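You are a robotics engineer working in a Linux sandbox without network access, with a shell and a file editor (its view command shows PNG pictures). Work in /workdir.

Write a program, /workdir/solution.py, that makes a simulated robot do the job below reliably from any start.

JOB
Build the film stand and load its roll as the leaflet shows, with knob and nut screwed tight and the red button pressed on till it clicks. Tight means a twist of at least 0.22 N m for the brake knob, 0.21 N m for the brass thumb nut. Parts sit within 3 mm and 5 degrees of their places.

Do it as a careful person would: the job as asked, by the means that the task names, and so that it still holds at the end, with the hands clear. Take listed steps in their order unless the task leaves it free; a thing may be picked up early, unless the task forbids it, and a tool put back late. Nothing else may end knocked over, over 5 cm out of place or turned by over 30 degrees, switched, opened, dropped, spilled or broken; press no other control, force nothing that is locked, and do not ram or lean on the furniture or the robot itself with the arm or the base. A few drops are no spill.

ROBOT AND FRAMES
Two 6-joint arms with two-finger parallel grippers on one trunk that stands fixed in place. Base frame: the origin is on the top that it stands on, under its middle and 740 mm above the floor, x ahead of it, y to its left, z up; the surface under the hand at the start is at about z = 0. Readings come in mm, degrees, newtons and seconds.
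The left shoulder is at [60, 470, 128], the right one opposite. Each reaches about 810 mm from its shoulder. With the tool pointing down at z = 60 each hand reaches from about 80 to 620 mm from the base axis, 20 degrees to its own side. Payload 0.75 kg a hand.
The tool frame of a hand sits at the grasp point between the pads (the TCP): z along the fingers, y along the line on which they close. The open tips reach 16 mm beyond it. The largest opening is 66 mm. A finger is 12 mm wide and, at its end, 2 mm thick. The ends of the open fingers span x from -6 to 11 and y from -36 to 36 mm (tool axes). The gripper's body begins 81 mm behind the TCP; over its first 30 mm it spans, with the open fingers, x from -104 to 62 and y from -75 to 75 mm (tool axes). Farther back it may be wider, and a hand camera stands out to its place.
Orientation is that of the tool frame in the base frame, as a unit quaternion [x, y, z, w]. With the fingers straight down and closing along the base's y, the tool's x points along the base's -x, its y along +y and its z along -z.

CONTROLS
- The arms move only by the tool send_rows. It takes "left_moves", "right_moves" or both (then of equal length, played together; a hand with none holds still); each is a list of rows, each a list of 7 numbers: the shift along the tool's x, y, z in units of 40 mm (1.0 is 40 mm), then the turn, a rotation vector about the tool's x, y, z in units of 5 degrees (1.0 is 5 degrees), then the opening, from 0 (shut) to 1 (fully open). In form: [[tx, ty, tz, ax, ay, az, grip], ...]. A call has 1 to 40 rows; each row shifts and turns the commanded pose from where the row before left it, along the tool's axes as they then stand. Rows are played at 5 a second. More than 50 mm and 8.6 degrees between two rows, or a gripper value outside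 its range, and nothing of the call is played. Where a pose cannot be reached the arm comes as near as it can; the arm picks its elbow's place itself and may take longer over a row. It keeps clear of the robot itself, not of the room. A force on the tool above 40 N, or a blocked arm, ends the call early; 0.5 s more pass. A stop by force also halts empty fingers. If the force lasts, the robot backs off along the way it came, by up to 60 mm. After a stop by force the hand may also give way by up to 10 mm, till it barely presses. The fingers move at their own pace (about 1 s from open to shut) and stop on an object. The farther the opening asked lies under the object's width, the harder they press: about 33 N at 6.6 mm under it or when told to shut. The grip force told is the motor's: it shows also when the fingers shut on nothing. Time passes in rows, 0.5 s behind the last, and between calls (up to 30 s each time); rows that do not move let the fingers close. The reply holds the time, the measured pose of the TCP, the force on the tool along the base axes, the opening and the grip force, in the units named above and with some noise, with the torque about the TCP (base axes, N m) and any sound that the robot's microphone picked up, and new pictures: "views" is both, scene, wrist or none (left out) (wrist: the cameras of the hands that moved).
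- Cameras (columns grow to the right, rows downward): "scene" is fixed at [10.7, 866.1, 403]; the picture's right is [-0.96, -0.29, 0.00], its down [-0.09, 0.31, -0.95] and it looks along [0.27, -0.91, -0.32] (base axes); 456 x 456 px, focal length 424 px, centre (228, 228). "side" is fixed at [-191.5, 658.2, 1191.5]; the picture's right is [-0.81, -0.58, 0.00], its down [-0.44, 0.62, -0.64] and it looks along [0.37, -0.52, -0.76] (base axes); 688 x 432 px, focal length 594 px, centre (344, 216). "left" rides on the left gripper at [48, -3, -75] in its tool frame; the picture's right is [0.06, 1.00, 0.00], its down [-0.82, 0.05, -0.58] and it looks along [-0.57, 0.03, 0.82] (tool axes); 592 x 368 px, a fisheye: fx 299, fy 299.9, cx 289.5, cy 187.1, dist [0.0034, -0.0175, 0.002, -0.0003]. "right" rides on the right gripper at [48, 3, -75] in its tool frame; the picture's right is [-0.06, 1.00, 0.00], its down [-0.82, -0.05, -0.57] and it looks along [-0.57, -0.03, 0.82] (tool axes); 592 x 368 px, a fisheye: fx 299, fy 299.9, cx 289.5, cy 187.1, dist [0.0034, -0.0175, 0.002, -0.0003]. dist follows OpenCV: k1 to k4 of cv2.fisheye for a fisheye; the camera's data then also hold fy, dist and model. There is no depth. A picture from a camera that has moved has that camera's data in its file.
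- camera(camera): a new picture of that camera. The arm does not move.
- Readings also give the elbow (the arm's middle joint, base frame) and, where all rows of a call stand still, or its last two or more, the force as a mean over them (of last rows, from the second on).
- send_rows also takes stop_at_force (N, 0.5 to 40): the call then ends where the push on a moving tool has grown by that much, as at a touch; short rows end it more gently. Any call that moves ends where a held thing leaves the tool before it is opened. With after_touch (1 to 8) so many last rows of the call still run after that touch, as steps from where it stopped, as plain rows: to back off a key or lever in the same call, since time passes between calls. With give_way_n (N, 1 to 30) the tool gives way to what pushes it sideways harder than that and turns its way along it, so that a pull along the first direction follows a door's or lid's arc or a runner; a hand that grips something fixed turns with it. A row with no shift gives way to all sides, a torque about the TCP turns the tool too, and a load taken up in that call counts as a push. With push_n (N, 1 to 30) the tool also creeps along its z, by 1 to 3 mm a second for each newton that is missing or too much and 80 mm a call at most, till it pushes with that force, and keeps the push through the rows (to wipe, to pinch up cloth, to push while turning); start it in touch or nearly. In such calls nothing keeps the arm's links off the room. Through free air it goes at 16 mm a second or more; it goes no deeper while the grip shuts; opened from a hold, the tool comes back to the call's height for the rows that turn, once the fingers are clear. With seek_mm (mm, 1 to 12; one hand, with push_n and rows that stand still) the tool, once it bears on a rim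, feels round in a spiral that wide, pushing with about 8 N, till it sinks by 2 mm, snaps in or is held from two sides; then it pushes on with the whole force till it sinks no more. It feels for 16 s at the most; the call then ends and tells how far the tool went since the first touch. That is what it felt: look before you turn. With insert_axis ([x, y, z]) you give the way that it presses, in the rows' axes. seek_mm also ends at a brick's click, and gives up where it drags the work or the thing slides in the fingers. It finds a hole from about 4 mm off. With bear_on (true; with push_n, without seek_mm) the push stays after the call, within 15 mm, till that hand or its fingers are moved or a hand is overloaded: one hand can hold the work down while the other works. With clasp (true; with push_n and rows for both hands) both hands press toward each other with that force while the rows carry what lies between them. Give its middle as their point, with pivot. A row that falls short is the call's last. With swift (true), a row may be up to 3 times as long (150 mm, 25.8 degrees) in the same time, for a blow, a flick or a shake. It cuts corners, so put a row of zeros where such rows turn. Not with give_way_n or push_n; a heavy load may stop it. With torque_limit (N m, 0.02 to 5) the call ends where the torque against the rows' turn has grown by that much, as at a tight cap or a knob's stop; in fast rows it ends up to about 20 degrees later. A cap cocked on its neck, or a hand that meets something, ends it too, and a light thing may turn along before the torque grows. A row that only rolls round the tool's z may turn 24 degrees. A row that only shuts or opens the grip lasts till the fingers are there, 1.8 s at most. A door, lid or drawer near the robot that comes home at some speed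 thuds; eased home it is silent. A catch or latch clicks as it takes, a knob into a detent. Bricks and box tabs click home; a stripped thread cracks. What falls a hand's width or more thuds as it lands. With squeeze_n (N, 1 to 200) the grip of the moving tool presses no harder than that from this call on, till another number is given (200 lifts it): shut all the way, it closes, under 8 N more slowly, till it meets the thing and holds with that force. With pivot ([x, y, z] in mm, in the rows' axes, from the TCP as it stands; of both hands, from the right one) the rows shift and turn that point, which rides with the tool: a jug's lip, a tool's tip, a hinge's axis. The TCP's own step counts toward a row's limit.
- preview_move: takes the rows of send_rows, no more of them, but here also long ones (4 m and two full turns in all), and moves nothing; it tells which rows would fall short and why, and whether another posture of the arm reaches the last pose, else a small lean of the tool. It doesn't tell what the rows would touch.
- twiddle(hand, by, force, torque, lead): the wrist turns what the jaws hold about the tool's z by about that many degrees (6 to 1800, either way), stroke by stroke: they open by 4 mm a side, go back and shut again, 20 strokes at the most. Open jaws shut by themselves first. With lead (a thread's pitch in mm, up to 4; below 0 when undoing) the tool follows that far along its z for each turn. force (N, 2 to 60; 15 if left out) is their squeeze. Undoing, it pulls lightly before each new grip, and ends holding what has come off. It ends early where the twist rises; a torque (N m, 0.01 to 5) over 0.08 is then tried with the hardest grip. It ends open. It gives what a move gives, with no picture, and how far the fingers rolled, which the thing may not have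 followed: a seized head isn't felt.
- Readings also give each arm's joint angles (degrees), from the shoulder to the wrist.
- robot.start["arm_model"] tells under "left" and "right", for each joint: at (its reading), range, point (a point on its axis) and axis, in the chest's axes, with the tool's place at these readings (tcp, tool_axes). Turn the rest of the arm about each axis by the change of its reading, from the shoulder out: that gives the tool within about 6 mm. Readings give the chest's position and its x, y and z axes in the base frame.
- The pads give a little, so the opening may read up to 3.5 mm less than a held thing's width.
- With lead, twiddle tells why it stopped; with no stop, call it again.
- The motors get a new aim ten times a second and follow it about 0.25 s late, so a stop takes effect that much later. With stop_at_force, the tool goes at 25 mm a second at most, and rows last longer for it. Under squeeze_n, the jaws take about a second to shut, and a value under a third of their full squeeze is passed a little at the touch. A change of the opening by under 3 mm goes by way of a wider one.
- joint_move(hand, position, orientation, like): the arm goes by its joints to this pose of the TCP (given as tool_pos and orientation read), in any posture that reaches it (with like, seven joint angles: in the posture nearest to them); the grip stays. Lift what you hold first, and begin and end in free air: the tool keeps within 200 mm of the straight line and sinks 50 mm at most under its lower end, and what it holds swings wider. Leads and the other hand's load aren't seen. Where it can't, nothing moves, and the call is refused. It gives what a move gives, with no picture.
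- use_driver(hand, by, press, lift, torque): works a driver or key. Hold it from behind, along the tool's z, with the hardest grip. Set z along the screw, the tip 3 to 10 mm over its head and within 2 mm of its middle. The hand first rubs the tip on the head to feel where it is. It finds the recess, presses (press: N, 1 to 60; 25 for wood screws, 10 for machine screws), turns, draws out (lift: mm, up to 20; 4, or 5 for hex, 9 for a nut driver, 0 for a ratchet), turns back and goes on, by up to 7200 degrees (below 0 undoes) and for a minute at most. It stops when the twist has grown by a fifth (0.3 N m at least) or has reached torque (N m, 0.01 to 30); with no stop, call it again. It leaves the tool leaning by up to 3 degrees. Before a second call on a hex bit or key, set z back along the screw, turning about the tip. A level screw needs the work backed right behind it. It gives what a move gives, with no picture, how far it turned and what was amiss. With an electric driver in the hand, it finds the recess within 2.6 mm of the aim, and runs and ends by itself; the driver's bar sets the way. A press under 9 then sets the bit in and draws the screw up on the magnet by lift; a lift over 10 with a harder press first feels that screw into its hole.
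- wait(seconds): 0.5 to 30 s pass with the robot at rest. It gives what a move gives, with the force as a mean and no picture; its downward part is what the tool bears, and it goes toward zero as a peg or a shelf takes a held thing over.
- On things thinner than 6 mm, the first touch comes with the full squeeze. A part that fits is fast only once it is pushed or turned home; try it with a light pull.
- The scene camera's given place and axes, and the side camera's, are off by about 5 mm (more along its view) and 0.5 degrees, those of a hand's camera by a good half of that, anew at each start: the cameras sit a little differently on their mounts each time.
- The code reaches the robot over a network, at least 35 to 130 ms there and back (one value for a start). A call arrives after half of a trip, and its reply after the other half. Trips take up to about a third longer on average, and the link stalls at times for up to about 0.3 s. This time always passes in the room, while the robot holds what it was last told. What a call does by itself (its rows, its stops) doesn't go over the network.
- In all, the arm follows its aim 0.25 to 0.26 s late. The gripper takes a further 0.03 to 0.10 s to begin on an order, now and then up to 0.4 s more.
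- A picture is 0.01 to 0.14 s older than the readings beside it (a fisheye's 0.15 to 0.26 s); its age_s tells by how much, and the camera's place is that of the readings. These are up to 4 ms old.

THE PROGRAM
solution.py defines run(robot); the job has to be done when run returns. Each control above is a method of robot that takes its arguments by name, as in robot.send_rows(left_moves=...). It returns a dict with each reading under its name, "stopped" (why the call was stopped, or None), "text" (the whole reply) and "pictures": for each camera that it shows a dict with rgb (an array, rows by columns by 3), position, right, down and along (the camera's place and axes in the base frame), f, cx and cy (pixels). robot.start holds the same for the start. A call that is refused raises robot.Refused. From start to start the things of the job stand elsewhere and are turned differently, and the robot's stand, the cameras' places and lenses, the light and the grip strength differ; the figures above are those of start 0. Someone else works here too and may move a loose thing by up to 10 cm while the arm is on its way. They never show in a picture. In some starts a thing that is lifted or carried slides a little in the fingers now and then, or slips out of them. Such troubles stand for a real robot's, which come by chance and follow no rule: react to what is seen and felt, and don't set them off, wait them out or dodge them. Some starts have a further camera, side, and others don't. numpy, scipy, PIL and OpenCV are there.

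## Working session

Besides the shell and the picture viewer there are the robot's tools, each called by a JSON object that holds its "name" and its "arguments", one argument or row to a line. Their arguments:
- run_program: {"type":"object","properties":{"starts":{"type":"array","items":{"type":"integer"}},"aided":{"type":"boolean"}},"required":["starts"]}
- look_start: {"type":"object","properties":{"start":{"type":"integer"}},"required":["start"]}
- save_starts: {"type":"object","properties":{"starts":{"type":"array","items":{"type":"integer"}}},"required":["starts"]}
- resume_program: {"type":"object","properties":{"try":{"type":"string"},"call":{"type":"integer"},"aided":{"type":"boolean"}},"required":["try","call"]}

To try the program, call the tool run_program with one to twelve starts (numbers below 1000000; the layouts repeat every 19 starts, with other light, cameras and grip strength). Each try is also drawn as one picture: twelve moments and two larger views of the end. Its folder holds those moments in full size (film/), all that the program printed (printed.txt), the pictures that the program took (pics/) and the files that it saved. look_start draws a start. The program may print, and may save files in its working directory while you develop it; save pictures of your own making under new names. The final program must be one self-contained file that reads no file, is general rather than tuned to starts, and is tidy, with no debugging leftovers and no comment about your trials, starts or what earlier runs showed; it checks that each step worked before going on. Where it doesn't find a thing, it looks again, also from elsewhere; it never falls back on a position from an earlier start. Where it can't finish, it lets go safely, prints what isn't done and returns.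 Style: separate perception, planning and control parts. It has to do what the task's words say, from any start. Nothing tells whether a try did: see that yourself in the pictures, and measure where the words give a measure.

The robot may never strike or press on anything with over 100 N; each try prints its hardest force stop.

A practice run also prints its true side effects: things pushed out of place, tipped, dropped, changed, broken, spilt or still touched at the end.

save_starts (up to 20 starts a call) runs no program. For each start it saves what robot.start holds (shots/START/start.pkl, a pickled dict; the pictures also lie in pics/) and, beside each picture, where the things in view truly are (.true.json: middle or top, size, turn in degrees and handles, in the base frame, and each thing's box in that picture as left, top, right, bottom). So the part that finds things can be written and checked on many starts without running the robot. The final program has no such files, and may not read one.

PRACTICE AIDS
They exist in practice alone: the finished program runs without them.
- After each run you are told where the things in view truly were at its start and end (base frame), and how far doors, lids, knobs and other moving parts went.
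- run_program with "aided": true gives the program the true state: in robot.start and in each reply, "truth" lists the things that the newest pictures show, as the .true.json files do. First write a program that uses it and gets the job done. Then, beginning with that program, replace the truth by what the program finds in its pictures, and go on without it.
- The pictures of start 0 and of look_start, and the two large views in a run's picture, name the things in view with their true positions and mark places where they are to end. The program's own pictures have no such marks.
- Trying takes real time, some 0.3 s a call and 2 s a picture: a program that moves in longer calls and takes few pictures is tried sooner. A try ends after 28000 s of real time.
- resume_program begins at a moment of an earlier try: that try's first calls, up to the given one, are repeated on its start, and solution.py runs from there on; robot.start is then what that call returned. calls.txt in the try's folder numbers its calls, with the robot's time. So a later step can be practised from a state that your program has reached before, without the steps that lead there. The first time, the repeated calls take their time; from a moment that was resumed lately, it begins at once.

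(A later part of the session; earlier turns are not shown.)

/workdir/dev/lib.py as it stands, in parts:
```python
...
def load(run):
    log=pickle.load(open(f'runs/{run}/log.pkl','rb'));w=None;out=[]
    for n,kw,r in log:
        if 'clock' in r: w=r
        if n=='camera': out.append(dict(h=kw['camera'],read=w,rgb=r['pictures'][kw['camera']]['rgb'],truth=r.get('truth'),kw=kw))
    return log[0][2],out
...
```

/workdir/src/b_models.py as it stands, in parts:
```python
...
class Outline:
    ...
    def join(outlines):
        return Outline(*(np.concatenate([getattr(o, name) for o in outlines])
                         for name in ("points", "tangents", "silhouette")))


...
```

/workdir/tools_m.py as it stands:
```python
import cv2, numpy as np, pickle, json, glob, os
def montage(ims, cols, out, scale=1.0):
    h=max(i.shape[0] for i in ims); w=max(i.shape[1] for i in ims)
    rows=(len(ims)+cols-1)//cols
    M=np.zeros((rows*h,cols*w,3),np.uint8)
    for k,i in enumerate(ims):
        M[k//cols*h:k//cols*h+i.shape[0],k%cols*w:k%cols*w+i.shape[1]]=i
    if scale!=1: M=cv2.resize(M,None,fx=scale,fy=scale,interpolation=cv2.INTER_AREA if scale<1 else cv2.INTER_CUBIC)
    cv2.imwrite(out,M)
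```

```bash
cd /workdir && cat src/d_scene.py dev/lib.py
```

```text
@dataclass
class Sighting:
    """A part's pose as the pictures show it."""
    pose: np.ndarray
    support: float
    count: int
    level: bool

    @property
    def evidence(self):
        return self.count * (self.support - 0.55)


class Scene:
    """What is known of the room: the stand, the leaflet, and each part, loose or mounted."""

    def __init__(self, stand):
        self.stand, self.leaflet = stand, stand @ LEAFLET_BEHIND_STAND
        self.loose, self.mounted = {}, {}

    def place_of(self, part):
        return self.stand @ pose(part.place)

    def base(self):
        return [Body(BOARD, self.stand, GREY), Body(PLATE, self.stand, GREEN)]

    def rods(self):
        return [Body(solid, self.stand) for solid in (SPINDLE, POST, STUD)]

    def furniture(self):
        return [Body(PEG, self.stand), Body(LEAFLET, self.leaflet, WHITE), Body(MAST, np.eye(4))]

    def parts(self, but=None):
        return [part.at(where) for part, where in {**self.loose, **self.mounted}.items() if part is not but]

    def bodies(self, but=None):
        return self.base() + self.rods() + self.furniture() + self.parts(but)

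    def ground(self, points):
        """Height of the table, the board or the plate under the points."""
        flat = abs(apply(invert(self.stand), points)[..., None, :2] - [BOARD.middle[:2], PLATE.middle[:2]])
        return ((flat < [BOARD.half[:2], PLATE.half[:2]]).all(-1) * [BOARD_TOP, PLATE_TOP]).max(-1)

    def settled(self, part, where):
        """The pose moved up or down until the part rests on the ground."""
        points = apply(where, part.skin)
        return raised(where, (self.ground(points) - points[:, 2]).max())

    def is_work_area(self, point):
        along, across, _ = apply(invert(self.leaflet), point)
        under_leaflet = abs(across) < 210 and apply(invert(self.stand), point)[0] > 150
        return 20 < point[0] < 720 and abs(point[1]) < 560 and np.hypot(*point[:2]) > 60 and not under_leaflet


def register(view, tool, covariance, scene, held=()):
    """The tool's true pose, by the stand's edges in the view; None if they do not tell it."""
    deviation = np.sqrt(np.diag(covariance))
    blur = float(np.clip(deviation[:3].max() + 3 * deviation[3:].max(), 2.5, 20))
    landmarks = scene.base() + [part.at(where) for part, where in scene.mounted.items() if not part.period]
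    screens = [*held, *scene.furniture(), *(part.at(where) for part, where in scene.loose.items()),
               *(part.at(where) for part, where in scene.mounted.items() if part.period)]
    fit = fit_edges(landmarks + (scene.rods() if blur < 5 else []), [view], tool, covariance, blur, screens)
    if fit.count < 25 or fit.support < 0.5:
        return None
    return Fit(tool @ invert(fit.pose) @ tool, fit.covariance, fit.support, fit.count)


def board_colour(view, scene):
    """The colour of the board in the picture; None if too little of it shows."""
    grid = np.mgrid[-160:121:8, -320:321:8, 12:13].reshape(3, -1).T
    pixels = view.pixels(apply(scene.stand, grid[PLATE.gap(grid) > 20]))
    columns, rows = pixels[view.shows(pixels)].round().astype(int).T
    return np.median(view.rgb[rows, columns], axis=0) if len(rows) > 600 else None


def find_stand(view):
    """The rough pose of the stand, from the green of its plate; None if it does not show."""
    cell, (width, length) = 4.0, 2 * PLATE.half[:2]
    xs, ys = np.meshgrid(np.arange(100, 660, cell), np.arange(-360, 360, cell), indexing="ij")
    pixels = view.pixels(np.dstack([xs, ys, np.full(xs.shape, PLATE_TOP)]))
    green = np.float32(np.where(view.shows(pixels), 2 * GREEN.likeness(tints_of(view.sample(pixels))) - 1, 0))
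    offsets = np.moveaxis(np.mgrid[-34:35, -34:35, :1][..., 0], 0, -1) * cell
    best = (0.35, None)
    for yaw in range(-88, 92, 4):
        outside = (abs(offsets @ about_z(yaw))[..., :2] - (width / 2, length / 2)).max(-1)
        kernel = np.float32((outside < 0) - 0.7 * ((outside > 4) & (outside < 20))) / (outside < 0).sum()
        match = cv2.filter2D(green, -1, kernel, borderType=cv2.BORDER_CONSTANT)
        spot = np.unravel_index(match.argmax(), match.shape)
        if match[spot] > best[0]:
            best = match[spot], pose((xs[spot], ys[spot], 0), about_z(yaw))
    return best[1]


def resting_turns(part, upright_only):
    """The ways in which the part may be turned as it lies about."""
    spins = np.arange(0, part.period, 10) if part is BAR else [0, 20, 40] if part.period else [0]
    upright = [about_z(spin) for spin in spins]
    if upright_only:
        return upright
    if part is BAR:
        return [about_z(yaw) @ about_y(tilt) for yaw in range(0, 180, 10) for tilt in (0, 30, -30, 90)]
    tilts = (25, 55, 90) if part.reversible else (25, 55, 90, 125, 155)
    return (upright + [r @ about_y(180) for r in upright if not part.reversible]
            + [about_z(yaw) @ about_y(tilt) @ about_z(part.period / 2) for tilt in tilts
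               for yaw in range(0, 360, 20 if tilt == 90 else 30) if not (part.reversible and tilt == 90 and yaw >= 180)])


class Finder:
    """Searches views for loose parts: templates of their edges give guesses, which are then fitted."""
    TILE, BINS, MARGIN = 48, 8, 200

    def __init__(self, views, scene):
        known = [*scene.base(), Body(LEAFLET, scene.leaflet), *scene.parts()]
        self.views, self.scene = [view.without(known) for view in views], scene
        self.edges = [self._edge_maps(view) for view in self.views]

    def _edge_maps(self, view):
        """Strength and direction (as a bin) of the picture's edges."""
        contrast = view.colours @ View.CONTRAST
        dx, dy = (cv2.Sobel(contrast, cv2.CV_32F, k, 1 - k) / 8 for k in (1, 0))
        xx, xy, yy = (dx * dx).sum(-1), (dx * dy).sum(-1), (dy * dy).sum(-1)
        strength = np.maximum(np.sqrt(np.hypot(xx - yy, 2 * xy)) - 1.5 * view.grain, 0) / (contrast[..., 0] + 0.4)
        strength = np.float32(strength / (strength + 0.02) * ~view.blind)
        return strength, np.arctan2(2 * xy, xx - yy) / 2 / np.pi * self.BINS

    def _guesses(self, part, view, strength, direction, turns):
        like = cv2.dilate(part.colour.likeness(tints_of(view.colours)), np.ones((7, 7)))
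        strength, half = strength * like, self.TILE // 2
        maps = [cv2.dilate(np.float32(strength * (abs((direction - k + 4) % self.BINS - 4) < 0.9)), np.ones((4, 4)))
                for k in range(self.BINS)]
        maps = np.pad(np.uint8(np.where(view.blind, 0.3, maps) * 100), ((0, 0), *[(self.MARGIN + half,) * 2] * 2))
        windows = np.lib.stride_tricks.sliding_window_view(maps, (self.TILE, self.TILE), (1, 2))
        for tile in itertools.product(*(range(half, size, self.TILE) for size in view.lens.size)):
            middle = self._over_ground(view, tile, part.height / 2)
            if middle is None:
                continue
            size = view.lens.focal[0] * max(part.radius, part.height / 2) / np.linalg.norm(middle - view.eye)
            low, high = np.maximum(np.subtract(tile, half + int(size)), 0), np.add(tile, half + int(size))
            if strength[low[1]:high[1], low[0]:high[0]].sum() < 3 * size:
                continue
            for rotation in turns:
                edges = part.at(pose(middle, rotation) @ invert(part.to_middle)).outline(view.eye)
                edges = edges[::1 + len(edges) // 70]
                pixels = view.pixels(edges.points)
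                along = view.pixels(edges.points + 0.1 * edges.tangents) - pixels
                bins = np.round(np.arctan2(along[:, 0], -along[:, 1]) / np.pi * self.BINS).astype(int) % self.BINS
                columns, rows = np.clip(pixels.round().astype(int) + self.MARGIN, 0, view.lens.size + 2 * self.MARGIN).T
                scores = windows[bins, rows, columns].mean(0) / 100
                row, column = np.unravel_index(scores.argmax(), scores.shape)
                lift = -apply(pose(rotation=rotation), part.skin - UP * part.height / 2)[:, 2].min()
                found = self._over_ground(view, np.add(tile, (column - half, row - half)), lift)
                if scores[row, column] > 0.25 and found is not None and self.scene.is_work_area(found):
                    yield scores[row, column], pose(found, rotation)

    def _over_ground(self, view, pixel, lift):
        """The point on a pixel's ray that lies so high over the ground; None if that is far away."""
        ray, ground = view.rays(np.array(pixel, float)), BOARD_TOP / 2
        for _ in range(2):
            reach = (view.eye[2] - ground - lift) / max(-ray[2], 1e-3)
            point = view.eye + ray * reach
            ground = self.scene.ground(point)
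        return point if 40 < reach < 560 else None

    def find(self, part, upright_only):
        """The best sighting of the part; None if there is no good one."""
        turns = resting_turns(part, upright_only)
        guesses = [guess for view, maps in zip(self.views, self.edges) for guess in self._guesses(part, view, *maps, turns)]
        chosen = []
        for _, middle in sorted(guesses, key=lambda guess: -guess[0]):
            near = [other for other in chosen if distance(other, middle) < 14]
            if len(near) < 5 and all(np.linalg.norm(difference(other, middle)[3:]) > 12 for other in near):
                chosen.append(middle)
            if len(chosen) == (8 if upright_only else 16):
                break
        sightings = [sight(part, middle @ invert(part.to_middle), self.views, self.scene, 6, 12) for middle in chosen]
        return max((s for s in sightings if s.support > 0.62), key=lambda s: s.evidence, default=None)


def fit_part(part, where, views, shift, tilt, spin, screens):
    """Fit a part near a pose, given how far off that may be (shift: along the base axes)."""
    frame = pose(part.middle(where))
    axis = where[:3, 2:3]
    covariance = spreads(np.broadcast_to(shift, 3), [tilt] * 3)
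    covariance[3:, 3:] += ((spin if part.period else 0.01) ** 2 - tilt ** 2) * axis @ axis.T
    views = [view for view in views if np.linalg.norm(view.eye - frame[:3, 3]) < 560] or views
    nearest = min(np.linalg.norm(view.eye - frame[:3, 3]) for view in views)
    blur = float(np.clip(300 * (np.max(shift) + np.radians(tilt) * part.radius / 2) / nearest, 2, 9))
    fit = fit_edges([part.at(where)], views, frame, covariance, blur, screens)
    return Fit(fit.pose @ invert(frame) @ where, fit.covariance, fit.support, fit.count)


def sight(part, where, views, scene, shift, tilt):
    """Fit a loose part near a pose. It has to rest on the ground, and is taken as level if it can be."""
    screens = scene.rods() + scene.furniture() + scene.parts(but=part)
    fit = fit_part(part, where, views, shift, tilt, 12, screens)
    axis, eye = fit.pose[:3, 2], min((view.eye for view in views), key=lambda e: np.linalg.norm(e - where[:3, 3]))
    hovering = fit.pose[2, 3] - scene.settled(part, fit.pose)[2, 3]
    sighting = Sighting(fit.pose, fit.support * (1 if abs(hovering) < 4 else 0.85 if -7 < hovering < 25 else 0.5),
                        fit.count, False)
    if abs(axis[2]) > np.cos(np.radians(15)):
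        level = turned_about(fit.pose, part.middle(fit.pose), swing(axis, UP * np.sign(axis[2])))
        ray = part.middle(level) - eye
        level = shifted(level, ray / ray[2] * (scene.settled(part, level)[2, 3] - level[2, 3]))
        fit = fit_part(part, level, views, (2, 2, 0.7), 0.3, 5, screens)
        over_an_edge = np.ptp(scene.ground(apply(fit.pose, part.skin))) > 0
        if fit.support > sighting.support - (0.02 if over_an_edge else 0.1):
            sighting = Sighting(fit.pose, fit.support, fit.count, True)
    if part.reversible and sighting.pose[2, 2] < 0:
        sighting.pose = sighting.pose @ pose(UP * part.height, about_y(180))
    return sighting


def find_parts(parts, views, scene):
    """Put those of the parts that the views show into the scene: the plain upright ones first."""
    for upright_only, needed in ((True, 0.76), (False, 0.62)):
        finder = Finder(views, scene)
        found = {part: finder.find(part, upright_only) for part in parts if part not in scene.loose}
        for part in sorted(filter(found.get, found), key=lambda part: -found[part].support):
            middle = part.middle(found[part].pose)
            if found[part].support > needed and all(body.gap(middle) > 0 for body in scene.parts()):
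                scene.loose[part] = found[part].pose
                print(part.name, upright_only, round(found[part].support, 2), found[part].count, found[part].level)
import sys,pickle,json,glob,time,os; sys.path[:0]=['.']
from tools_m import montage
for _f in sorted(glob.glob('/workdir/src/*.py')): exec(compile(open(_f).read(),_f,'exec'))
np.set_printoptions(precision=2,suppress=True,linewidth=170)
def load(run):
    log=pickle.load(open(f'runs/{run}/log.pkl','rb'));w=None;out=[]
    for n,kw,r in log:
        if 'clock' in r: w=r
        if n=='camera': out.append(dict(h=kw['camera'],read=w,rgb=r['pictures'][kw['camera']]['rgb'],truth=r.get('truth'),kw=kw))
    return log[0][2],out
def draw(view,bodies,centre=None,size=70,zoom=5,gamma=1,screens=()):
    im=view.rgb[...,::-1].copy()
    if gamma!=1: im=(255*(im/255.)**gamma).astype(np.uint8)
    u0=np.zeros(2)
    if centre is not None:
        u0=view.pixels(np.array(centre,float)).round()-size//2;M=np.float32([[zoom,0,-zoom*u0[0]+(zoom-1)/2],[0,zoom,-zoom*u0[1]+(zoom-1)/2]])
        im=cv2.warpAffine(im,M,(size*zoom,size*zoom),flags=cv2.INTER_CUBIC)
    else: zoom=1
    for b in bodies:
        e=b.outline(view.eye);e=e[view.shows(view.pixels(e.points))]
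        for q,s in zip(view.pixels(e.points),e.silhouette): cv2.circle(im,tuple(np.clip((q-u0)*zoom+(zoom-1)/2,-9,9999).round().astype(int).tolist()),1 if zoom>1 else 0,(0,255,255) if s else (255,0,255),-1)
    return cv2.rotate(im,cv2.ROTATE_180)
def register_run(run,c0,extra=(),verbose=False):
    start,obs=load(run);S=pose([*c0,0]);bodies=[Body(BOARD,S,GREY),Body(PLATE,S,GREEN)]+[Body(r,S) for r in extra]
    cams={h:HandCamera(h,start) for h in HANDS};cal={h:Calibration(Arm(h,start)) for h in HANDS}
    for h in HANDS: cams[h].find_mount(start['pictures'][h]['rgb'],66)
    for o in obs:
        h=o['h']
        if h not in HANDS: continue
        q=cal[h].arm.joints_of(o['read']);tool,cov=cal[h].predict(q);v=cams[h].view(o['rgb'],tool,o['read'][h+'_width'])
        sd=np.sqrt(np.diag(cov));blur=float(np.clip(1.0*sd[:3].max()+3*sd[3:].max(),2.5,20))
        f=register(v,tool,cov,Scene(S)) or Fit(tool,cov,0,0);t2=f.pose
        if verbose: print(h[0],'%.1f %.2f %d'%(blur,f.support,f.count),difference(tool,t2),np.sqrt(np.diag(f.covariance)))
        if f.support>.5: cal[h].correct(t2,f.covariance);v.pose=t2@cams[h].mount
        g=np.mgrid[-160:121:10,-320:321:10,12:13].reshape(3,-1).T;g=g[(abs(g[:,0])>80)|(abs(g[:,1])>115)];u=v.pixels(apply(S,g));u=u[v.shows(u)].round().astype(int)
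        if len(u)>300 and f.support>.6: cams[h].grey=np.median(o['rgb'][u[:,1],u[:,0]],0);v.balance(cams[h].grey)
        o.update(view=v,fit=f,tool=t2,S=S)
    return [o for o in obs if 'view' in o]
TN={'film roll':'bundling film roll','red button':'film catch button'}
def tname(p): return TN.get(p.name,p.name)
```

```bash
cd /workdir && cat solution.py dev/exp_common.py && cat tmp/t8.py tmp/f.sh && cat shots/0/pics/*scene*.true.json | head -c 3000; ls runs shots/0 shots/0/pics
```

```text
import numpy as np
from scipy.spatial.transform import Rotation as Rot
def Rz(a):
    a=np.radians(a);c,s=np.cos(a),np.sin(a);return np.array([[c,-s,0],[s,c,0],[0,0,1.]])
def Ry(a):
    a=np.radians(a);c,s=np.cos(a),np.sin(a);return np.array([[c,0,s],[0,1.,0],[-s,0,c]])
def Rx(a):
    a=np.radians(a);c,s=np.cos(a),np.sin(a);return np.array([[1.,0,0],[0,c,-s],[0,s,c]])
SH={'left':np.array([60,470,128.]),'right':np.array([60,-470,128.])}
SG={'left':np.array([-1,1,1,-1,1,-1.]),'right':np.ones(6)}
LO=np.array([-175,-104,2,-175,-105,-175.]);HI=np.array([175,70,178,175,126,175.])
def canon(h,q7): return np.array(q7)[[0,1,3,4,5,6]]*SG[h]
def uncanon(h,q): q=q*SG[h]; return [q[0],q[1],0.,q[2],q[3],q[4],q[5]]
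def fk(h,q):
    R=Rz(q[0])@Ry(q[1]);e=SH[h]+R@[59.55,0,300.];R=R@Ry(q[2]);w=e+R@[0,0,300.]
    R=R@Rz(q[3])@Ry(q[4])@Rz(q[5]);return w+R[:,2]*199.7,R
def ik(h,p,R):
    w=np.asarray(p)-R[:,2]*199.7-SH[h]
    q1=np.degrees(np.arctan2(w[1],w[0]));r=np.hypot(w[0],w[1]);D=np.hypot(r,w[2])
    a=np.hypot(59.55,300);b=300.;off=np.degrees(np.arctan2(59.55,300))
    c=(D*D-a*a-b*b)/(2*a*b)
    if abs(c)>1: return None
    bend=np.degrees(np.arccos(c));q3=bend+off
    q2=np.degrees(np.arctan2(r,w[2])-np.arctan2(b*np.sin(np.radians(bend)),a+b*c))-off
    M=(Rz(q1)@Ry(q2+q3)).T@R
    q5=np.degrees(np.arccos(np.clip(M[2,2],-1,1)));q4=np.degrees(np.arctan2(M[1,2],M[0,2]));q6=np.degrees(np.arctan2(M[2,1],-M[2,0]))
    q=np.array([q1,q2,q3,q4,q5,q6])
    if (q<LO).any() or (q>HI).any(): return None
    return q
DOWN=np.diag([-1.,1,-1])
def ori(yaw,pitch=0,roll=0): return Rz(yaw)@Ry(-pitch)@DOWN@Rz(roll)
def quat(R): return Rot.from_matrix(R).as_quat().tolist()
import pickle
class Dev:
    def __init__(s,robot):
        s.robot=robot;s.r=robot.start;s.log=[];s.cmd={};s.grip={'left':1.,'right':1.}
        for h in ('left','right'): s.cmd[h]=s.pose(h)
        s.keep('start',{},robot.start)
    def keep(s,name,kw,r):
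        s.log.append((name,kw,r))
        if 'clock' in r: s.r=r
    def call(s,name,**kw):
        r=getattr(s.robot,name)(**kw);s.keep(name,kw,r);return r
    def pose(s,h): return np.array(s.r[h+'_tool_pos']),Rot.from_quat(s.r[h+'_orientation']).as_matrix()
    def save(s): pickle.dump(s.log,open('log.pkl','wb'))
    def jgo(s,h,p,R):
        q=ik(h,p,R)
        if q is None: print('no ik',p); return False
        try: r=s.call('joint_move',hand=h,position=list(map(float,p)),orientation=quat(R),like=uncanon(h,q))
        except s.robot.Refused as e: print('refused',p,e); return False
        s.cmd[h]=(np.array(p,float),R); return True
    def show(s,h,tag=''):
        p,R=s.pose(h);pc,Rc=s.cmd[h]
        print(tag,'t',s.r['clock'],'p',p,'err',np.round(p-pc,1),np.round(Rot.from_matrix(R@Rc.T).as_rotvec(degrees=True),1),'F',s.r[h+'_wrist_force'],'q',s.r[h+'_joint angles'],s.r['stopped'])
    def rows(s,h,dp,n=1,drot=(0,0,0),still=0,**kw):
        p,R=s.cmd[h];rows=[]
        for i in range(n):
            w=R.T@np.array(drot)/n
            rows.append([*(R.T@np.array(dp)/n/40),*(w/5),s.grip[h]]);p=p+np.array(dp)/n;R=R@Rot.from_rotvec(w,degrees=True).as_matrix()
        rows+=[[0,0,0,0,0,0,s.grip[h]]]*still
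        s.cmd[h]=(p,R)
        return s.call('send_rows',**{h+'_moves':[[float(v) for v in r] for r in rows]},**kw)
    def snap(s,h):
        s.call('wait',seconds=0.5); return s.call('camera',camera=h)
np.set_printoptions(precision=2,suppress=True,linewidth=170)
BAND=np.array([.12,.62,-.52,.23,.24,.23])
def qrows(d,h,Q,still=2):
    p,R=d.cmd[h];rows=[]
    for q in Q:
        p1,R1=fk(h,q);rows.append([*(R.T@(p1-p)/40),*(Rot.from_matrix(R.T@R1).as_rotvec(degrees=True)/5),1.]);p,R=p1,R1
    rows+=[[0,0,0,0,0,0,1.]]*still;d.cmd[h]=(p,R)
    return d.call('send_rows',**{h+'_moves':[[float(v) for v in r] for r in rows]})
def run(robot):
    d=Dev(robot);h='left';rng=np.random.default_rng(0)
    d.jgo('right',[230,-400,280],ori(0))
    P=np.array([340,60,250.]);R=ori(-40,20);d.jgo(h,P,R);q0=ik(h,P,R)
    modes={'h3 1.5>.6 12':[(-1)**i*a for i,a in enumerate(np.linspace(1.5,.6,12)) for _ in (0,1,2)]+[0],
     'h1 4>0 16':[(-1)**i*a for i,a in enumerate(np.linspace(4,0,16))],
     'h1 3>1 24':[(-1)**i*a for i,a in enumerate(np.linspace(3,1,24))]+[0],
     'h2 2>.5 10':[(-1)**i*a for i,a in enumerate(np.linspace(2,.5,10)) for _ in (0,1)]+[0],
     'h2 1.6>.7 18':[(-1)**i*a for i,a in enumerate(np.linspace(1.6,.7,18)) for _ in (0,1)]+[0]}
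    for name,m in modes.items():
        E=[];X=[]
        for k in range(8):
            q=q0+rng.normal(0,.4,6);r=qrows(d,h,[q+a*BAND for a in m]);E.append(canon(h,r[h+'_joint angles'])-q);X.append(np.array(r[h+'_tool_pos'])-fk(h,q)[0])
        print(name,np.mean(E,0),np.std(E,0),np.mean(X,0),np.std(X,0))
    # one-sided approach from a fixed offset
    for name,m in (('side fast',[3,3,0]),('side slow',[3,3,2,1,.5,0]),('other slow',[-3,-3,-2,-1,-.5,0])):
        E=[];X=[]
        for k in range(8):
            q=q0+rng.normal(0,.4,6);r=qrows(d,h,[q+a*BAND for a in m]);E.append(canon(h,r[h+'_joint angles'])-q);X.append(np.array(r[h+'_tool_pos'])-fk(h,q)[0])
        print(name,np.mean(E,0),np.std(E,0),np.mean(X,0),np.std(X,0))
        for w in (1,3):
            r=d.call('wait',seconds=w);print('   later',canon(h,r[h+'_joint angles'])-q,np.array(r[h+'_tool_pos'])-fk(h,q)[0],'was',X[-1])
    # slow ramp of all joints
    for k in range(24):
        qq=q+BAND*.25*k;r=qrows(d,h,[qq]);print(k,(canon(h,r[h+'_joint angles'])-q),np.array(r[h+'_tool_pos'])-fk(h,q)[0])
    d.save()
import pickle
class Dev:
    def __init__(s,robot):
        s.robot=robot;s.r=robot.start;s.log=[];s.cmd={};s.grip={'left':1.,'right':1.}
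        for h in ('left','right'): s.cmd[h]=s.pose(h)
        s.keep('start',{},robot.start)
    def keep(s,name,kw,r):
        s.log.append((name,kw,r))
        if 'clock' in r: s.r=r
    def call(s,name,**kw):
        r=getattr(s.robot,name)(**kw);s.keep(name,kw,r);return r
    def pose(s,h): return np.array(s.r[h+'_tool_pos']),Rot.from_quat(s.r[h+'_orientation']).as_matrix()
    def save(s): pickle.dump(s.log,open('log.pkl','wb'))
    def jgo(s,h,p,R):
        q=ik(h,p,R)
        if q is None: print('no ik',p); return False
        try: r=s.call('joint_move',hand=h,position=list(map(float,p)),orientation=quat(R),like=uncanon(h,q))
        except s.robot.Refused as e: print('refused',p,e); return False
        s.cmd[h]=(np.array(p,float),R); return True
    def show(s,h,tag=''):
        p,R=s.pose(h);pc,Rc=s.cmd[h]
        print(tag,'t',s.r['clock'],'p',p,'err',np.round(p-pc,1),np.round(Rot.from_matrix(R@Rc.T).as_rotvec(degrees=True),1),'F',s.r[h+'_wrist_force'],'q',s.r[h+'_joint angles'],s.r['stopped'])
    def rows(s,h,dp,n=1,drot=(0,0,0),still=0,**kw):
        p,R=s.cmd[h];rows=[]
        for i in range(n):
            w=R.T@np.array(drot)/n
            rows.append([*(R.T@np.array(dp)/n/40),*(w/5),s.grip[h]]);p=p+np.array(dp)/n;R=R@Rot.from_rotvec(w,degrees=True).as_matrix()
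        rows+=[[0,0,0,0,0,0,s.grip[h]]]*still
        s.cmd[h]=(p,R)
        return s.call('send_rows',**{h+'_moves':[[float(v) for v in r] for r in rows]},**kw)
    def snap(s,h):
        s.call('wait',seconds=0.5); return s.call('camera',camera=h)
__name__='x';exec(open('tmp/shapes.py').read())
for s in map(int,sys.argv[1:]):
    O=D[s];V=[o['view'] for o in O if not o['part']];sc=Scene(O[0]['S']);T={}
    for o in O:
        if not o['part']: T.update({t['name']:t for t in o['truth']})
    print('== start',s,find_stand(V[0])[:2,3],find_stand(V[5])[:2,3],turn_vector(find_stand(V[5])[:3,:3]))
    sc.leaflet=fit_edges([Body(LEAFLET,sc.leaflet,WHITE)],V,sc.leaflet,spreads([6,20,3],[1,1,2]),20).pose;t=time.time();find_parts(PARTS,V,sc);print('time',time.time()-t)
    for p in PARTS:
        t=T.get(tname(p))
        if p in sc.loose: w=sc.loose[p];print('   ',p.name,p.middle(w)-t['centre'],'tilt %.0f'%angle_between(w[:3,2],UP),t['tilt'])
        else: print('   ',p.name,'MISSING',t)
grep -E '^( |=|time)' | awk '/MISS|time|==/{print substr($0,1,120);next} {s=$0; gsub(/[][]/," ",s); n=split(s,a," "); e=a[n-5]^2+a[n-4]^2+a[n-3]^2; if(e>2.5|| (a[n-1]-a[n])^2>4) print}'
{"time_s": 0.0, "things": [{"name": "brake disc", "centre": [259.0, 97.0, 16.0], "size": [44.0, 44.0, 8.0], "yaw": -36.0, "tilt": 0, "foot_top_z": [12.0, 20.0], "box": [208, 267, 229, 279]}, {"name": "lower core plug", "centre": [469.0, 238.0, 24.0], "size": [56.0, 56.0, 23.0], "yaw": -46.0, "tilt": 0, "foot_top_z": [12.0, 35.0], "box": [78, 277, 108, 299]}, {"name": "bundling film roll", "centre": [513.0, -300.0, 52.0], "size": [58.0, 58.0, 80.0], "yaw": 158.0, "tilt": 0, "foot_top_z": [12.0, 92.0], "box": [169, 185, 189, 213]}, {"name": "upper core plug", "centre": [418.0, -349.0, 20.0], "size": [56.0, 56.0, 25.0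], "yaw": 176.0, "tilt": 51, "foot_top_z": [-15.0, 54.0], "box": [205, 199, 223, 212]}, {"name": "collar", "centre": [303.0, -213.0, 20.0], "size": [24.0, 24.0, 16.0], "yaw": -107.0, "tilt": 0, "foot_top_z": [12.0, 28.0], "box": [233, 220, 242, 228]}, {"name": "guide roller", "centre": [321.0, 328.0, 56.0], "size": [28.0, 28.0, 88.0], "yaw": 98.0, "tilt": 0, "foot_top_z": [12.0, 100.0], "box": [127, 276, 149, 333]}, {"name": "bridge bar", "centre": [156.0, -21.0, 5.0], "size": [116.0, 28.0, 10.0], "yaw": -59.0, "tilt": 0, "foot_top_z": [0.0, 10.0]}, {"name": "brake knob", "centre": [445.0, 342.0, 13.0], "size": [42.0, 36.0, 22.0], "yaw": -145.0, "tilt": 11, "foot_top_z": [-4.0, 29.0], "box": [55, 308, 84, 332]}, {"name": "brass thumb nut", "centre": [499.0, -150.0, 20.0], "size": [30.0, 30.0, 16.0], "yaw": -167.0, "tilt": 0, "foot_top_z": [12.0, 28.0], "box": [158, 220, 169, 228]}, {"name": "film catch button", "centre": [510.0, 322.0, 21.0], "size": [22.0, 22.0, 17.0], "yaw": 16.0, "tilt": 0, "foot_top_z": [12.0, 29.0], "box": [38, 300, 53, 313]}, {"name": "film stand base", "centre": [403.0, 0.0, 82.0], "size": [190.0, 120.0, 139.0], "yaw": -90.0, "tilt": 0, "foot_top_z": [12.0, 151.0], "box": [132, 190, 210, 268]}, {"name": "film stand board", "centre": [383.0, 0.0, 13.0], "size": [660.0, 300.0, 26.0], "yaw": -90.0, "tilt": 0, "foot_top_z": [0.0, 26.0], "box": [33, 209, 248, 344]}, {"name": "film stand leaflet", "centre": [643.0, 0.0, 133.0], "size": [420.0, 193.0, 265.0], "yaw": -90.0, "tilt": 0, "foot_top_z": [0.0, 265.0], "box": [0, 130, 157, 286]}]}runs:
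002_start0
003_start6
004_start6
005_start3
005_start6
006_start0
006_start11
006_start13
006_start16
006_start18
006_start2
007_start3
008_start3

shots/0:
pics
start.pkl

shots/0/pics:
000_left.json
000_left.png
000_left.true.json
000_right.json
000_right.png
000_right.true.json
000_scene.json
000_scene.png
000_scene.true.json
000_side.json
000_side.png
000_side.true.json
```

View /workdir/start0/pics/000_side.png

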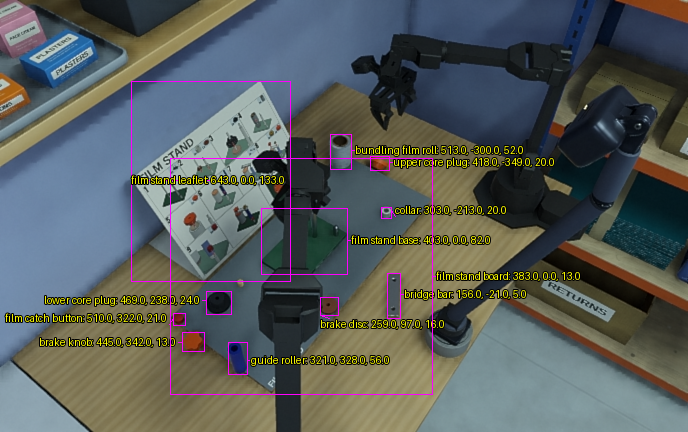

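View /workdir/start0/pics/000_scene.png

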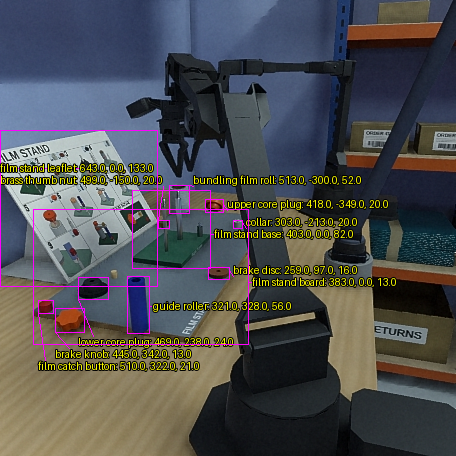

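```bash
cd /workdir && head -c 2500 runs/006_start11/printed.txt; echo; sed -n 1,60p runs/006_start11/calls.txt | cut -c1-200
```

```text
no ik [396.  51. 220.]
no ik [396.  51. 220.]
no ik [396.  51. 220.]
no ik [396.  51. 220.]
no ik [396.  51. 220.]
no ik [396.  51. 220.]
no ik [396.  51. 220.]
no ik [396.  51. 220.]
no ik [396.  51. 220.]
no ik [396.  51. 220.]
no ik [396.  51. 220.]
no ik [396.  51. 220.]
no ik [396.  51. 220.]
no ik [396.  51. 220.]

1 1.2 s joint_move
2 3.7 s joint_move
3 5.6 s joint_move
4 6.7 s wait
5 6.8 s camera
6 8.2 s joint_move
7 9.3 s wait
8 9.4 s camera
9 10.6 s joint_move
10 11.6 s wait
11 11.7 s camera
12 13.1 s joint_move
13 14.2 s wait
14 14.2 s camera
15 15.2 s joint_move
16 16.4 s wait
17 16.4 s camera
18 18.4 s joint_move
19 20.2 s joint_move
20 21.3 s wait
21 21.4 s camera
22 22.8 s joint_move
23 23.9 s wait
24 24.0 s camera
25 25.1 s joint_move
26 26.2 s wait
27 26.3 s camera
28 27.5 s joint_move
29 28.5 s wait
30 28.6 s camera
31 29.6 s joint_move
32 30.7 s wait
33 30.7 s camera
34 32.7 s joint_move
35 34.6 s joint_move
36 36.1 s send_rows
37 37.2 s wait
38 37.3 s camera
39 38.9 s send_rows
40 40.5 s joint_move
41 42.0 s send_rows
42 43.1 s wait
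43 43.2 s camera
44 44.8 s send_rows
45 47.0 s joint_move
46 48.6 s send_rows
47 49.7 s wait
48 49.8 s camera
49 51.3 s send_rows
50 54.3 s joint_move
51 55.5 s send_rows
52 56.6 s wait
53 56.6 s camera
54 57.8 s send_rows
55 59.3 s joint_move
56 60.9 s send_rows
57 62.0 s wait
58 62.0 s camera
59 63.6 s send_rows
60 65.3 s joint_move
```

```bash
cd /workdir && cat > tmp/layouts.py <<'E'
import json,glob,pickle
L={}
for s in range(19):
    T={}
    for f in glob.glob(f'shots/{s}/pics/*.true.json'):
        for t in json.load(open(f))['things']: T[t['name']]=t
    L[s]=T
    print(s,' '.join('%s(%d,%d%s)'%(n.split()[-1][:4] if 'plug' not in n else n[:2]+'pl',t['centre'][0],t['centre'][1],' t%d'%t['tilt'] if t['tilt'] else '') for n,t in sorted(T.items()) if 'board' not in n and 'leaf' not in n),len(T))
pickle.dump(L,open('tmp/layouts.pkl','wb'))
E
python3 tmp/layouts.py
```

```text
0 disc(259,97) knob(445,342 t11) nut(499,-150) bar(156,-21) roll(513,-300) coll(303,-213) butt(510,322) base(403,0) roll(321,328) lopl(469,238) uppl(418,-349 t51) 13
1 disc(275,283 t32) knob(311,148) nut(91,-225) bar(230,-216) roll(419,-307) coll(346,-229) butt(414,99) t-sh(173,724) roll(375,164) lopl(162,137) uppl(96,-73) 11
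2 disc(417,296 t19) knob(246,86) nut(139,63) bar(317,-353) roll(193,-57) coll(255,-154) butt(224,296) base(353,-50) roll(386,-212) lopl(266,169) uppl(228,-405 t51) 13
3 disc(238,55) knob(219,264) nut(362,137) bar(144,-40 t7) roll(263,-308) coll(136,-102) butt(443,55) base(353,0) roll(370,210) lopl(496,287 t19) uppl(366,-172) 13
4 disc(242,119) knob(358,141) nut(311,-241) bar(417,272) roll(519,-280) coll(262,-277) butt(197,34) base(403,0) roll(414,130) lopl(541,278 t23) uppl(453,-164) 13
5 disc(353,235) knob(387,137) nut(243,-212) bar(204,83) roll(216,-283) coll(325,-326) butt(209,-60) base(353,0) roll(410,356) lopl(230,267) uppl(510,-261) 13
6 disc(240,273) knob(301,352) nut(405,-96) bar(126,69 t11) roll(143,-93) coll(120,-219) butt(166,209) base(303,0) roll(150,276) lopl(430,281) uppl(111,-327) 13
7 disc(261,-147) knob(399,343 t11) nut(265,-362) bar(459,-289) roll(452,-153) coll(236,-231) butt(271,108) t-sh(273,774) roll(315,119) lopl(542,316 t21) uppl(264,-30) 11
8 disc(155,-91) knob(193,293) nut(172,15 t24) bar(171,157 t14) roll(238,-175) coll(141,-191) butt(442,-31) base(353,0) roll(377,166) lopl(377,369) uppl(285,-272) 13
9 disc(220,46) knob(223,244) nut(205,-321) bar(186,-98) roll(448,-247) coll(442,-36) butt(273,158) base(353,0) t-sh(223,774) roll(141,83) lopl(247,342 t19) uppl(361,-319) 13
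10 disc(226,-82) knob(369,351 t36) nut(320,-133) bar(218,-342 t20) roll(515,-295 t13) coll(308,-273) butt(356,239) base(353,0) t-sh(223,774) roll(458,-64) lopl(173,94 t21) uppl(160,-238) 13
11 disc(104,85) knob(255,297) nut(357,-132) bar(123,-100 t16) roll(283,-403 t90) coll(410,-198) butt(217,185) base(303,0) roll(396,51) lopl(155,305) uppl(159,-288) 13
12 disc(522,327) knob(351,309) nut(386,-329) bar(137,-49) roll(489,-194) coll(289,-326) butt(269,296) base(403,0) roll(168,27 t90) lopl(478,241) uppl(275,-149) 13
13 disc(151,-109) knob(218,213 t90) nut(490,-188) bar(255,160) roll(201,-273) coll(307,-207) butt(489,-81) base(403,0) roll(621,386 t90) lopl(369,169) uppl(249,-358) 13
14 disc(159,-8) knob(207,297) nut(418,-146) bar(157,93 t8) roll(320,-279) coll(285,-349) butt(447,197) base(353,0) roll(302,-155) lopl(161,205 t15) uppl(164,-121) 13
15 disc(425,346 t19) knob(262,243) nut(448,-116) bar(184,-91) roll(364,-358 t15) coll(187,-280) butt(186,-22) base(353,0) roll(429,203) lopl(151,121) uppl(222,-199) 13
16 disc(139,-53) knob(316,268) nut(344,-150) bar(250,283) roll(458,-274) coll(170,-330) butt(408,354) base(353,0) roll(457,-24) lopl(138,132) uppl(339,-302) 13
17 disc(547,254 t20) knob(286,99) nut(486,-346) bar(382,-211) roll(465,-172) coll(446,-245) butt(244,274) base(403,0) roll(327,190) lopl(410,252) uppl(550,-268 t25) 13
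18 disc(276,337 t26) knob(372,349 t90) nut(240,-176) bar(260,83) roll(430,-145) coll(194,-73) butt(254,180) base(403,0) roll(511,-155) lopl(520,317) uppl(378,-346 t27) 13
```

```bash
cd /workdir && cat > tmp/t20.py <<'E'
import pickle,numpy as np
for run in ('006_start11','006_start13'):
    log=pickle.load(open(f'runs/{run}/log.pkl','rb'));t=0
    for i,(n,kw,r) in enumerate(log[:36]):
        if n=='joint_move':
            h=kw['hand'];print(i,h,np.round(kw['position']),r[h+'_tool_pos'],np.round(np.array(r[h+'_joint angles'])-kw['like'],1),r['stopped'],round(r['clock']-t,1))
        if 'clock' in r: t=r['clock']
print(log[1][2]['text']); print(log[1][2].keys())
E
python3 tmp/t20.py; cat tmp/shapes.py | head -20
```

```text
1 right [ 230. -400.  280.] [232.1, -399.2, 278.3] [-0.1  0.5  0.   0.   0.  -0.2 -0.1] None 1.2
2 left [230. 400. 280.] [230.2, 398.4, 278.1] [0.4 0.6 0.  0.  0.  0.2 0.3] None 2.5
3 left [330. 110. 270.] [330.2, 111.3, 263.9] [-0.1  0.1  0.   1.1 -0.1 -0.3  0.2] None 1.9
6 left [170. 190. 270.] [171.9, 187.8, 263.6] [ 0.   1.4  0.  -0.1 -0.1  0.1 -0.1] None 1.5
9 left [290. 230. 270.] [288.9, 230.4, 265.3] [ 0.1  0.3  0.   0.6  0.   0.  -0.1] None 1.3
12 left [400. 230. 260.] [398.4, 230.5, 254.5] [-0.1  0.3  0.   0.8  0.4  0.1 -0.1] None 1.5
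15 left [490. 250. 220.] [487.5, 251.8, 212.9] [-0.1  0.5  0.   0.6  0.2  0.6 -0.1] None 1.0
18 left [230. 400. 280.] [231.6, 398.9, 278.2] [ 0.2  0.7  0.  -0.1  0.   0.   0.3] None 2.0
19 right [ 330. -110.  270.] [329.5, -111.1, 263.3] [-0.   0.3  0.   1.   0.1 -0.  -0.1] None 1.8
22 right [ 170. -190.  270.] [172.8, -188.1, 264.2] [ 0.   1.3  0.  -0.3 -0.4  0.2 -0.2] None 1.5
25 right [ 290. -230.  270.] [288.5, -230.6, 264.9] [-0.   0.1  0.   0.9  0.2 -0.1  0.3] None 1.2
28 right [ 400. -230.  260.] [398.5, -229.7, 253.6] [ 0.1  0.3  0.   0.9  0.2 -0.2  0. ] None 1.3
31 right [ 490. -250.  220.] [487.6, -251.8, 212.5] [-0.2  0.3  0.   1.1  0.4  0.2 -0.1] None 1.1
34 right [ 230. -400.  280.] [231.7, -398.6, 278.4] [ 0.2  0.5  0.   0.   0.  -0.2  0.2] None 2.0
35 left [125. 116. 220.] [124.3, 120.5, 213.8] [-0.1  0.1  0.   0.8 -0.2  0.4 -0.2] None 1.9
1 right [ 230. -400.  280.] [231.8, -398.2, 278.3] [ 0.   0.6  0.   0.   0.2 -0.2 -0.2] None 1.4
2 left [230. 400. 280.] [230.7, 399.4, 278.2] [ 0.   0.6  0.   0.   0.1  0.2 -0.3] None 2.2
3 left [330. 110. 270.] [328.3, 111.7, 263.7] [ 0.1 -0.   0.   1.4 -0.1 -0.1  0.3] None 1.9
6 left [170. 190. 270.] [173.0, 188.3, 263.1] [-0.2  1.4  0.  -0.1 -0.3  0.1 -0.5] None 1.6
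9 left [290. 230. 270.] [288.4, 230.7, 265.1] [ 0.1  0.1  0.   0.9  0.1 -0.2 -0.2] None 1.3
12 left [400. 230. 260.] [398.2, 230.3, 254.4] [ 0.1  0.1  0.   1.   0.2 -0.2  0.1] None 1.2
15 left [490. 250. 220.] [487.1, 251.8, 212.5] [-0.2  0.4  0.   0.8  0.3  0.6 -0.2] None 1.1
18 left [230. 400. 280.] [231.7, 398.0, 278.4] [ 0.3  0.5  0.   0.   0.  -0.3  0.5] None 2.0
19 right [ 330. -110.  270.] [328.7, -111.5, 263.6] [-0.   0.2  0.   1.1  0.1 -0.   0.3] None 1.9
22 right [ 170. -190.  270.] [172.9, -188.5, 263.4] [-0.2  1.2  0.   0.  -0.2 -0.1 -0.2] None 1.6
25 right [ 290. -230.  270.] [288.4, -230.2, 265.4] [ 0.2  0.2  0.   0.8  0.  -0.1  0.3] None 1.3
28 right [ 400. -230.  260.] [399.2, -229.9, 253.7] [ 0.1  0.3  0.   0.8  0.1 -0.2  0.1] None 1.3
31 right [ 490. -250.  220.] [487.7, -251.8, 213.3] [-0.1  0.2  0.   1.   0.1  0.2 -0.2] None 1.1
34 right [ 230. -400.  280.] [231.9, -399.1, 278.2] [ 0.1  0.6  0.   0.   0.  -0.2  0.1] None 2.0
35 left [369. 169. 220.] [366.8, 171.8, 213.5] [-0.   0.3  0.   0.8  0.   0.5  0.1] None 1.7
clock: 1.4
left_tool_pos: [287.2, 14.8, 230.9]
left_orientation: [0.003, 1.0, 0.007, -0.004]
left_wrist_force: [-9.6, 19.7, -10.8]
left_wrist_torque: [-0.27, -0.21, 0.01]
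left_width: 65.9
left_finger_force: 0.0
left_joint angles: [63.4, 37.2, 0.0, 33.4, 0.2, 110.3, 63.1]
left_elbow: [161.8, 264.9, 331.2]
right_tool_pos: [231.8, -398.2, 278.3]
right_orientation: [-0.002, 1.0, 0.0, -0.003]
right_wrist_force: [6.3, 2.9, 4.6]
right_wrist_torque: [0.18, -0.28, 0.0]
right_width: 65.9
right_finger_force: 0.0
right_joint angles: [22.4, -31.5, 0.0, 109.4, 0.2, 102.5, 22.2]
right_elbow: [-37.8, -509.9, 414.8]
chest position: [-0.1, -0.1, 128.3]
chest axes: [[1.0, -0.0001, 0.0], [0.0001, 1.0, 0.0], [0.0, 0.0, 1.0]]
dict_keys(['stopped', 'text', 'clock', 'left_tool_pos', 'left_orientation', 'left_wrist_force', 'left_wrist_torque', 'left_width', 'left_finger_force', 'left_joint angles', 'left_elbow', 'right_tool_pos', 'right_orientation', 'right_wrist_force', 'right_wrist_torque', 'right_width', 'right_finger_force', 'right_joint angles', 'right_elbow', 'chest position', 'chest axes', 'truth', 'pictures'])
exec(open('dev/lib.py').read())
D=pickle.load(open('tmp/reg6.pkl','rb'));st=pickle.load(open('shots/0/start.pkl','rb'));lens=Lens(st['pictures']['left'])
def mk(o):
    blind=np.unpackbits(o['blind']).reshape(368,592)>0;v=View(lens,o['rgb'],(100,110,120),o['pose'],blind)
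    g=np.mgrid[-160:121:5,-320:321:5,12:13].reshape(3,-1).T;g=g[(abs(g[:,0])>80)|(abs(g[:,1])>115)];u=v.pixels(apply(o['S'],g));u=u[v.shows(u)].round().astype(int)
    return v,(np.median(o['rgb'][u[:,1],u[:,0]],0) if len(u)>300 else None)
for s,O in D.items():
    for o in O: o['view'],o['grey']=mk(o)
    for h in HANDS:
        g=np.median([o['grey'] for o in [o for o in O if o['h']==h][:4] if o['grey'] is not None],0)
        for o in O:
            if o['h']==h: o['view'].balance(g)
SH={'brake disc':(tube(4.5,22,8),8),'collar':(tube(7.5,12,16),16),
 'lower core plug':(Lathe([(4.5,0),(28,0),(28,8),(18,8),(18,19),(15,23),(4.5,23)]),23),
 'bundling film roll':(Lathe([(19,0),(22,0),(22,2.5),(29,2.5),(29,77.5),(22,77.5),(22,80),(19,80)]),80),
 'upper core plug':(Lathe([(4.5,0),(15,0),(18,4),(18,15),(28,15),(28,25),(4.5,25)]),25),
 'guide roller':(tube(7.5,14,88),88),'bridge bar':(Block((-14,-58,0),(14,58,10),holes=[(0,40,4.5),(0,-40,4.5)]),10),
 'brake knob':(Lathe([(4,0),(10,0),(10,8),(21,8),(21,22),(0,22)],groove=5,lobed_from=15),22),
 'brass thumb nut':(Lathe([(4,0),(8,0),(8,5),(15,5),(15,16),(4,16)]),16),
 'film catch button':(Lathe([(4,0),(11,0),(11,14),(8,17),(0,17)]),17)}
```

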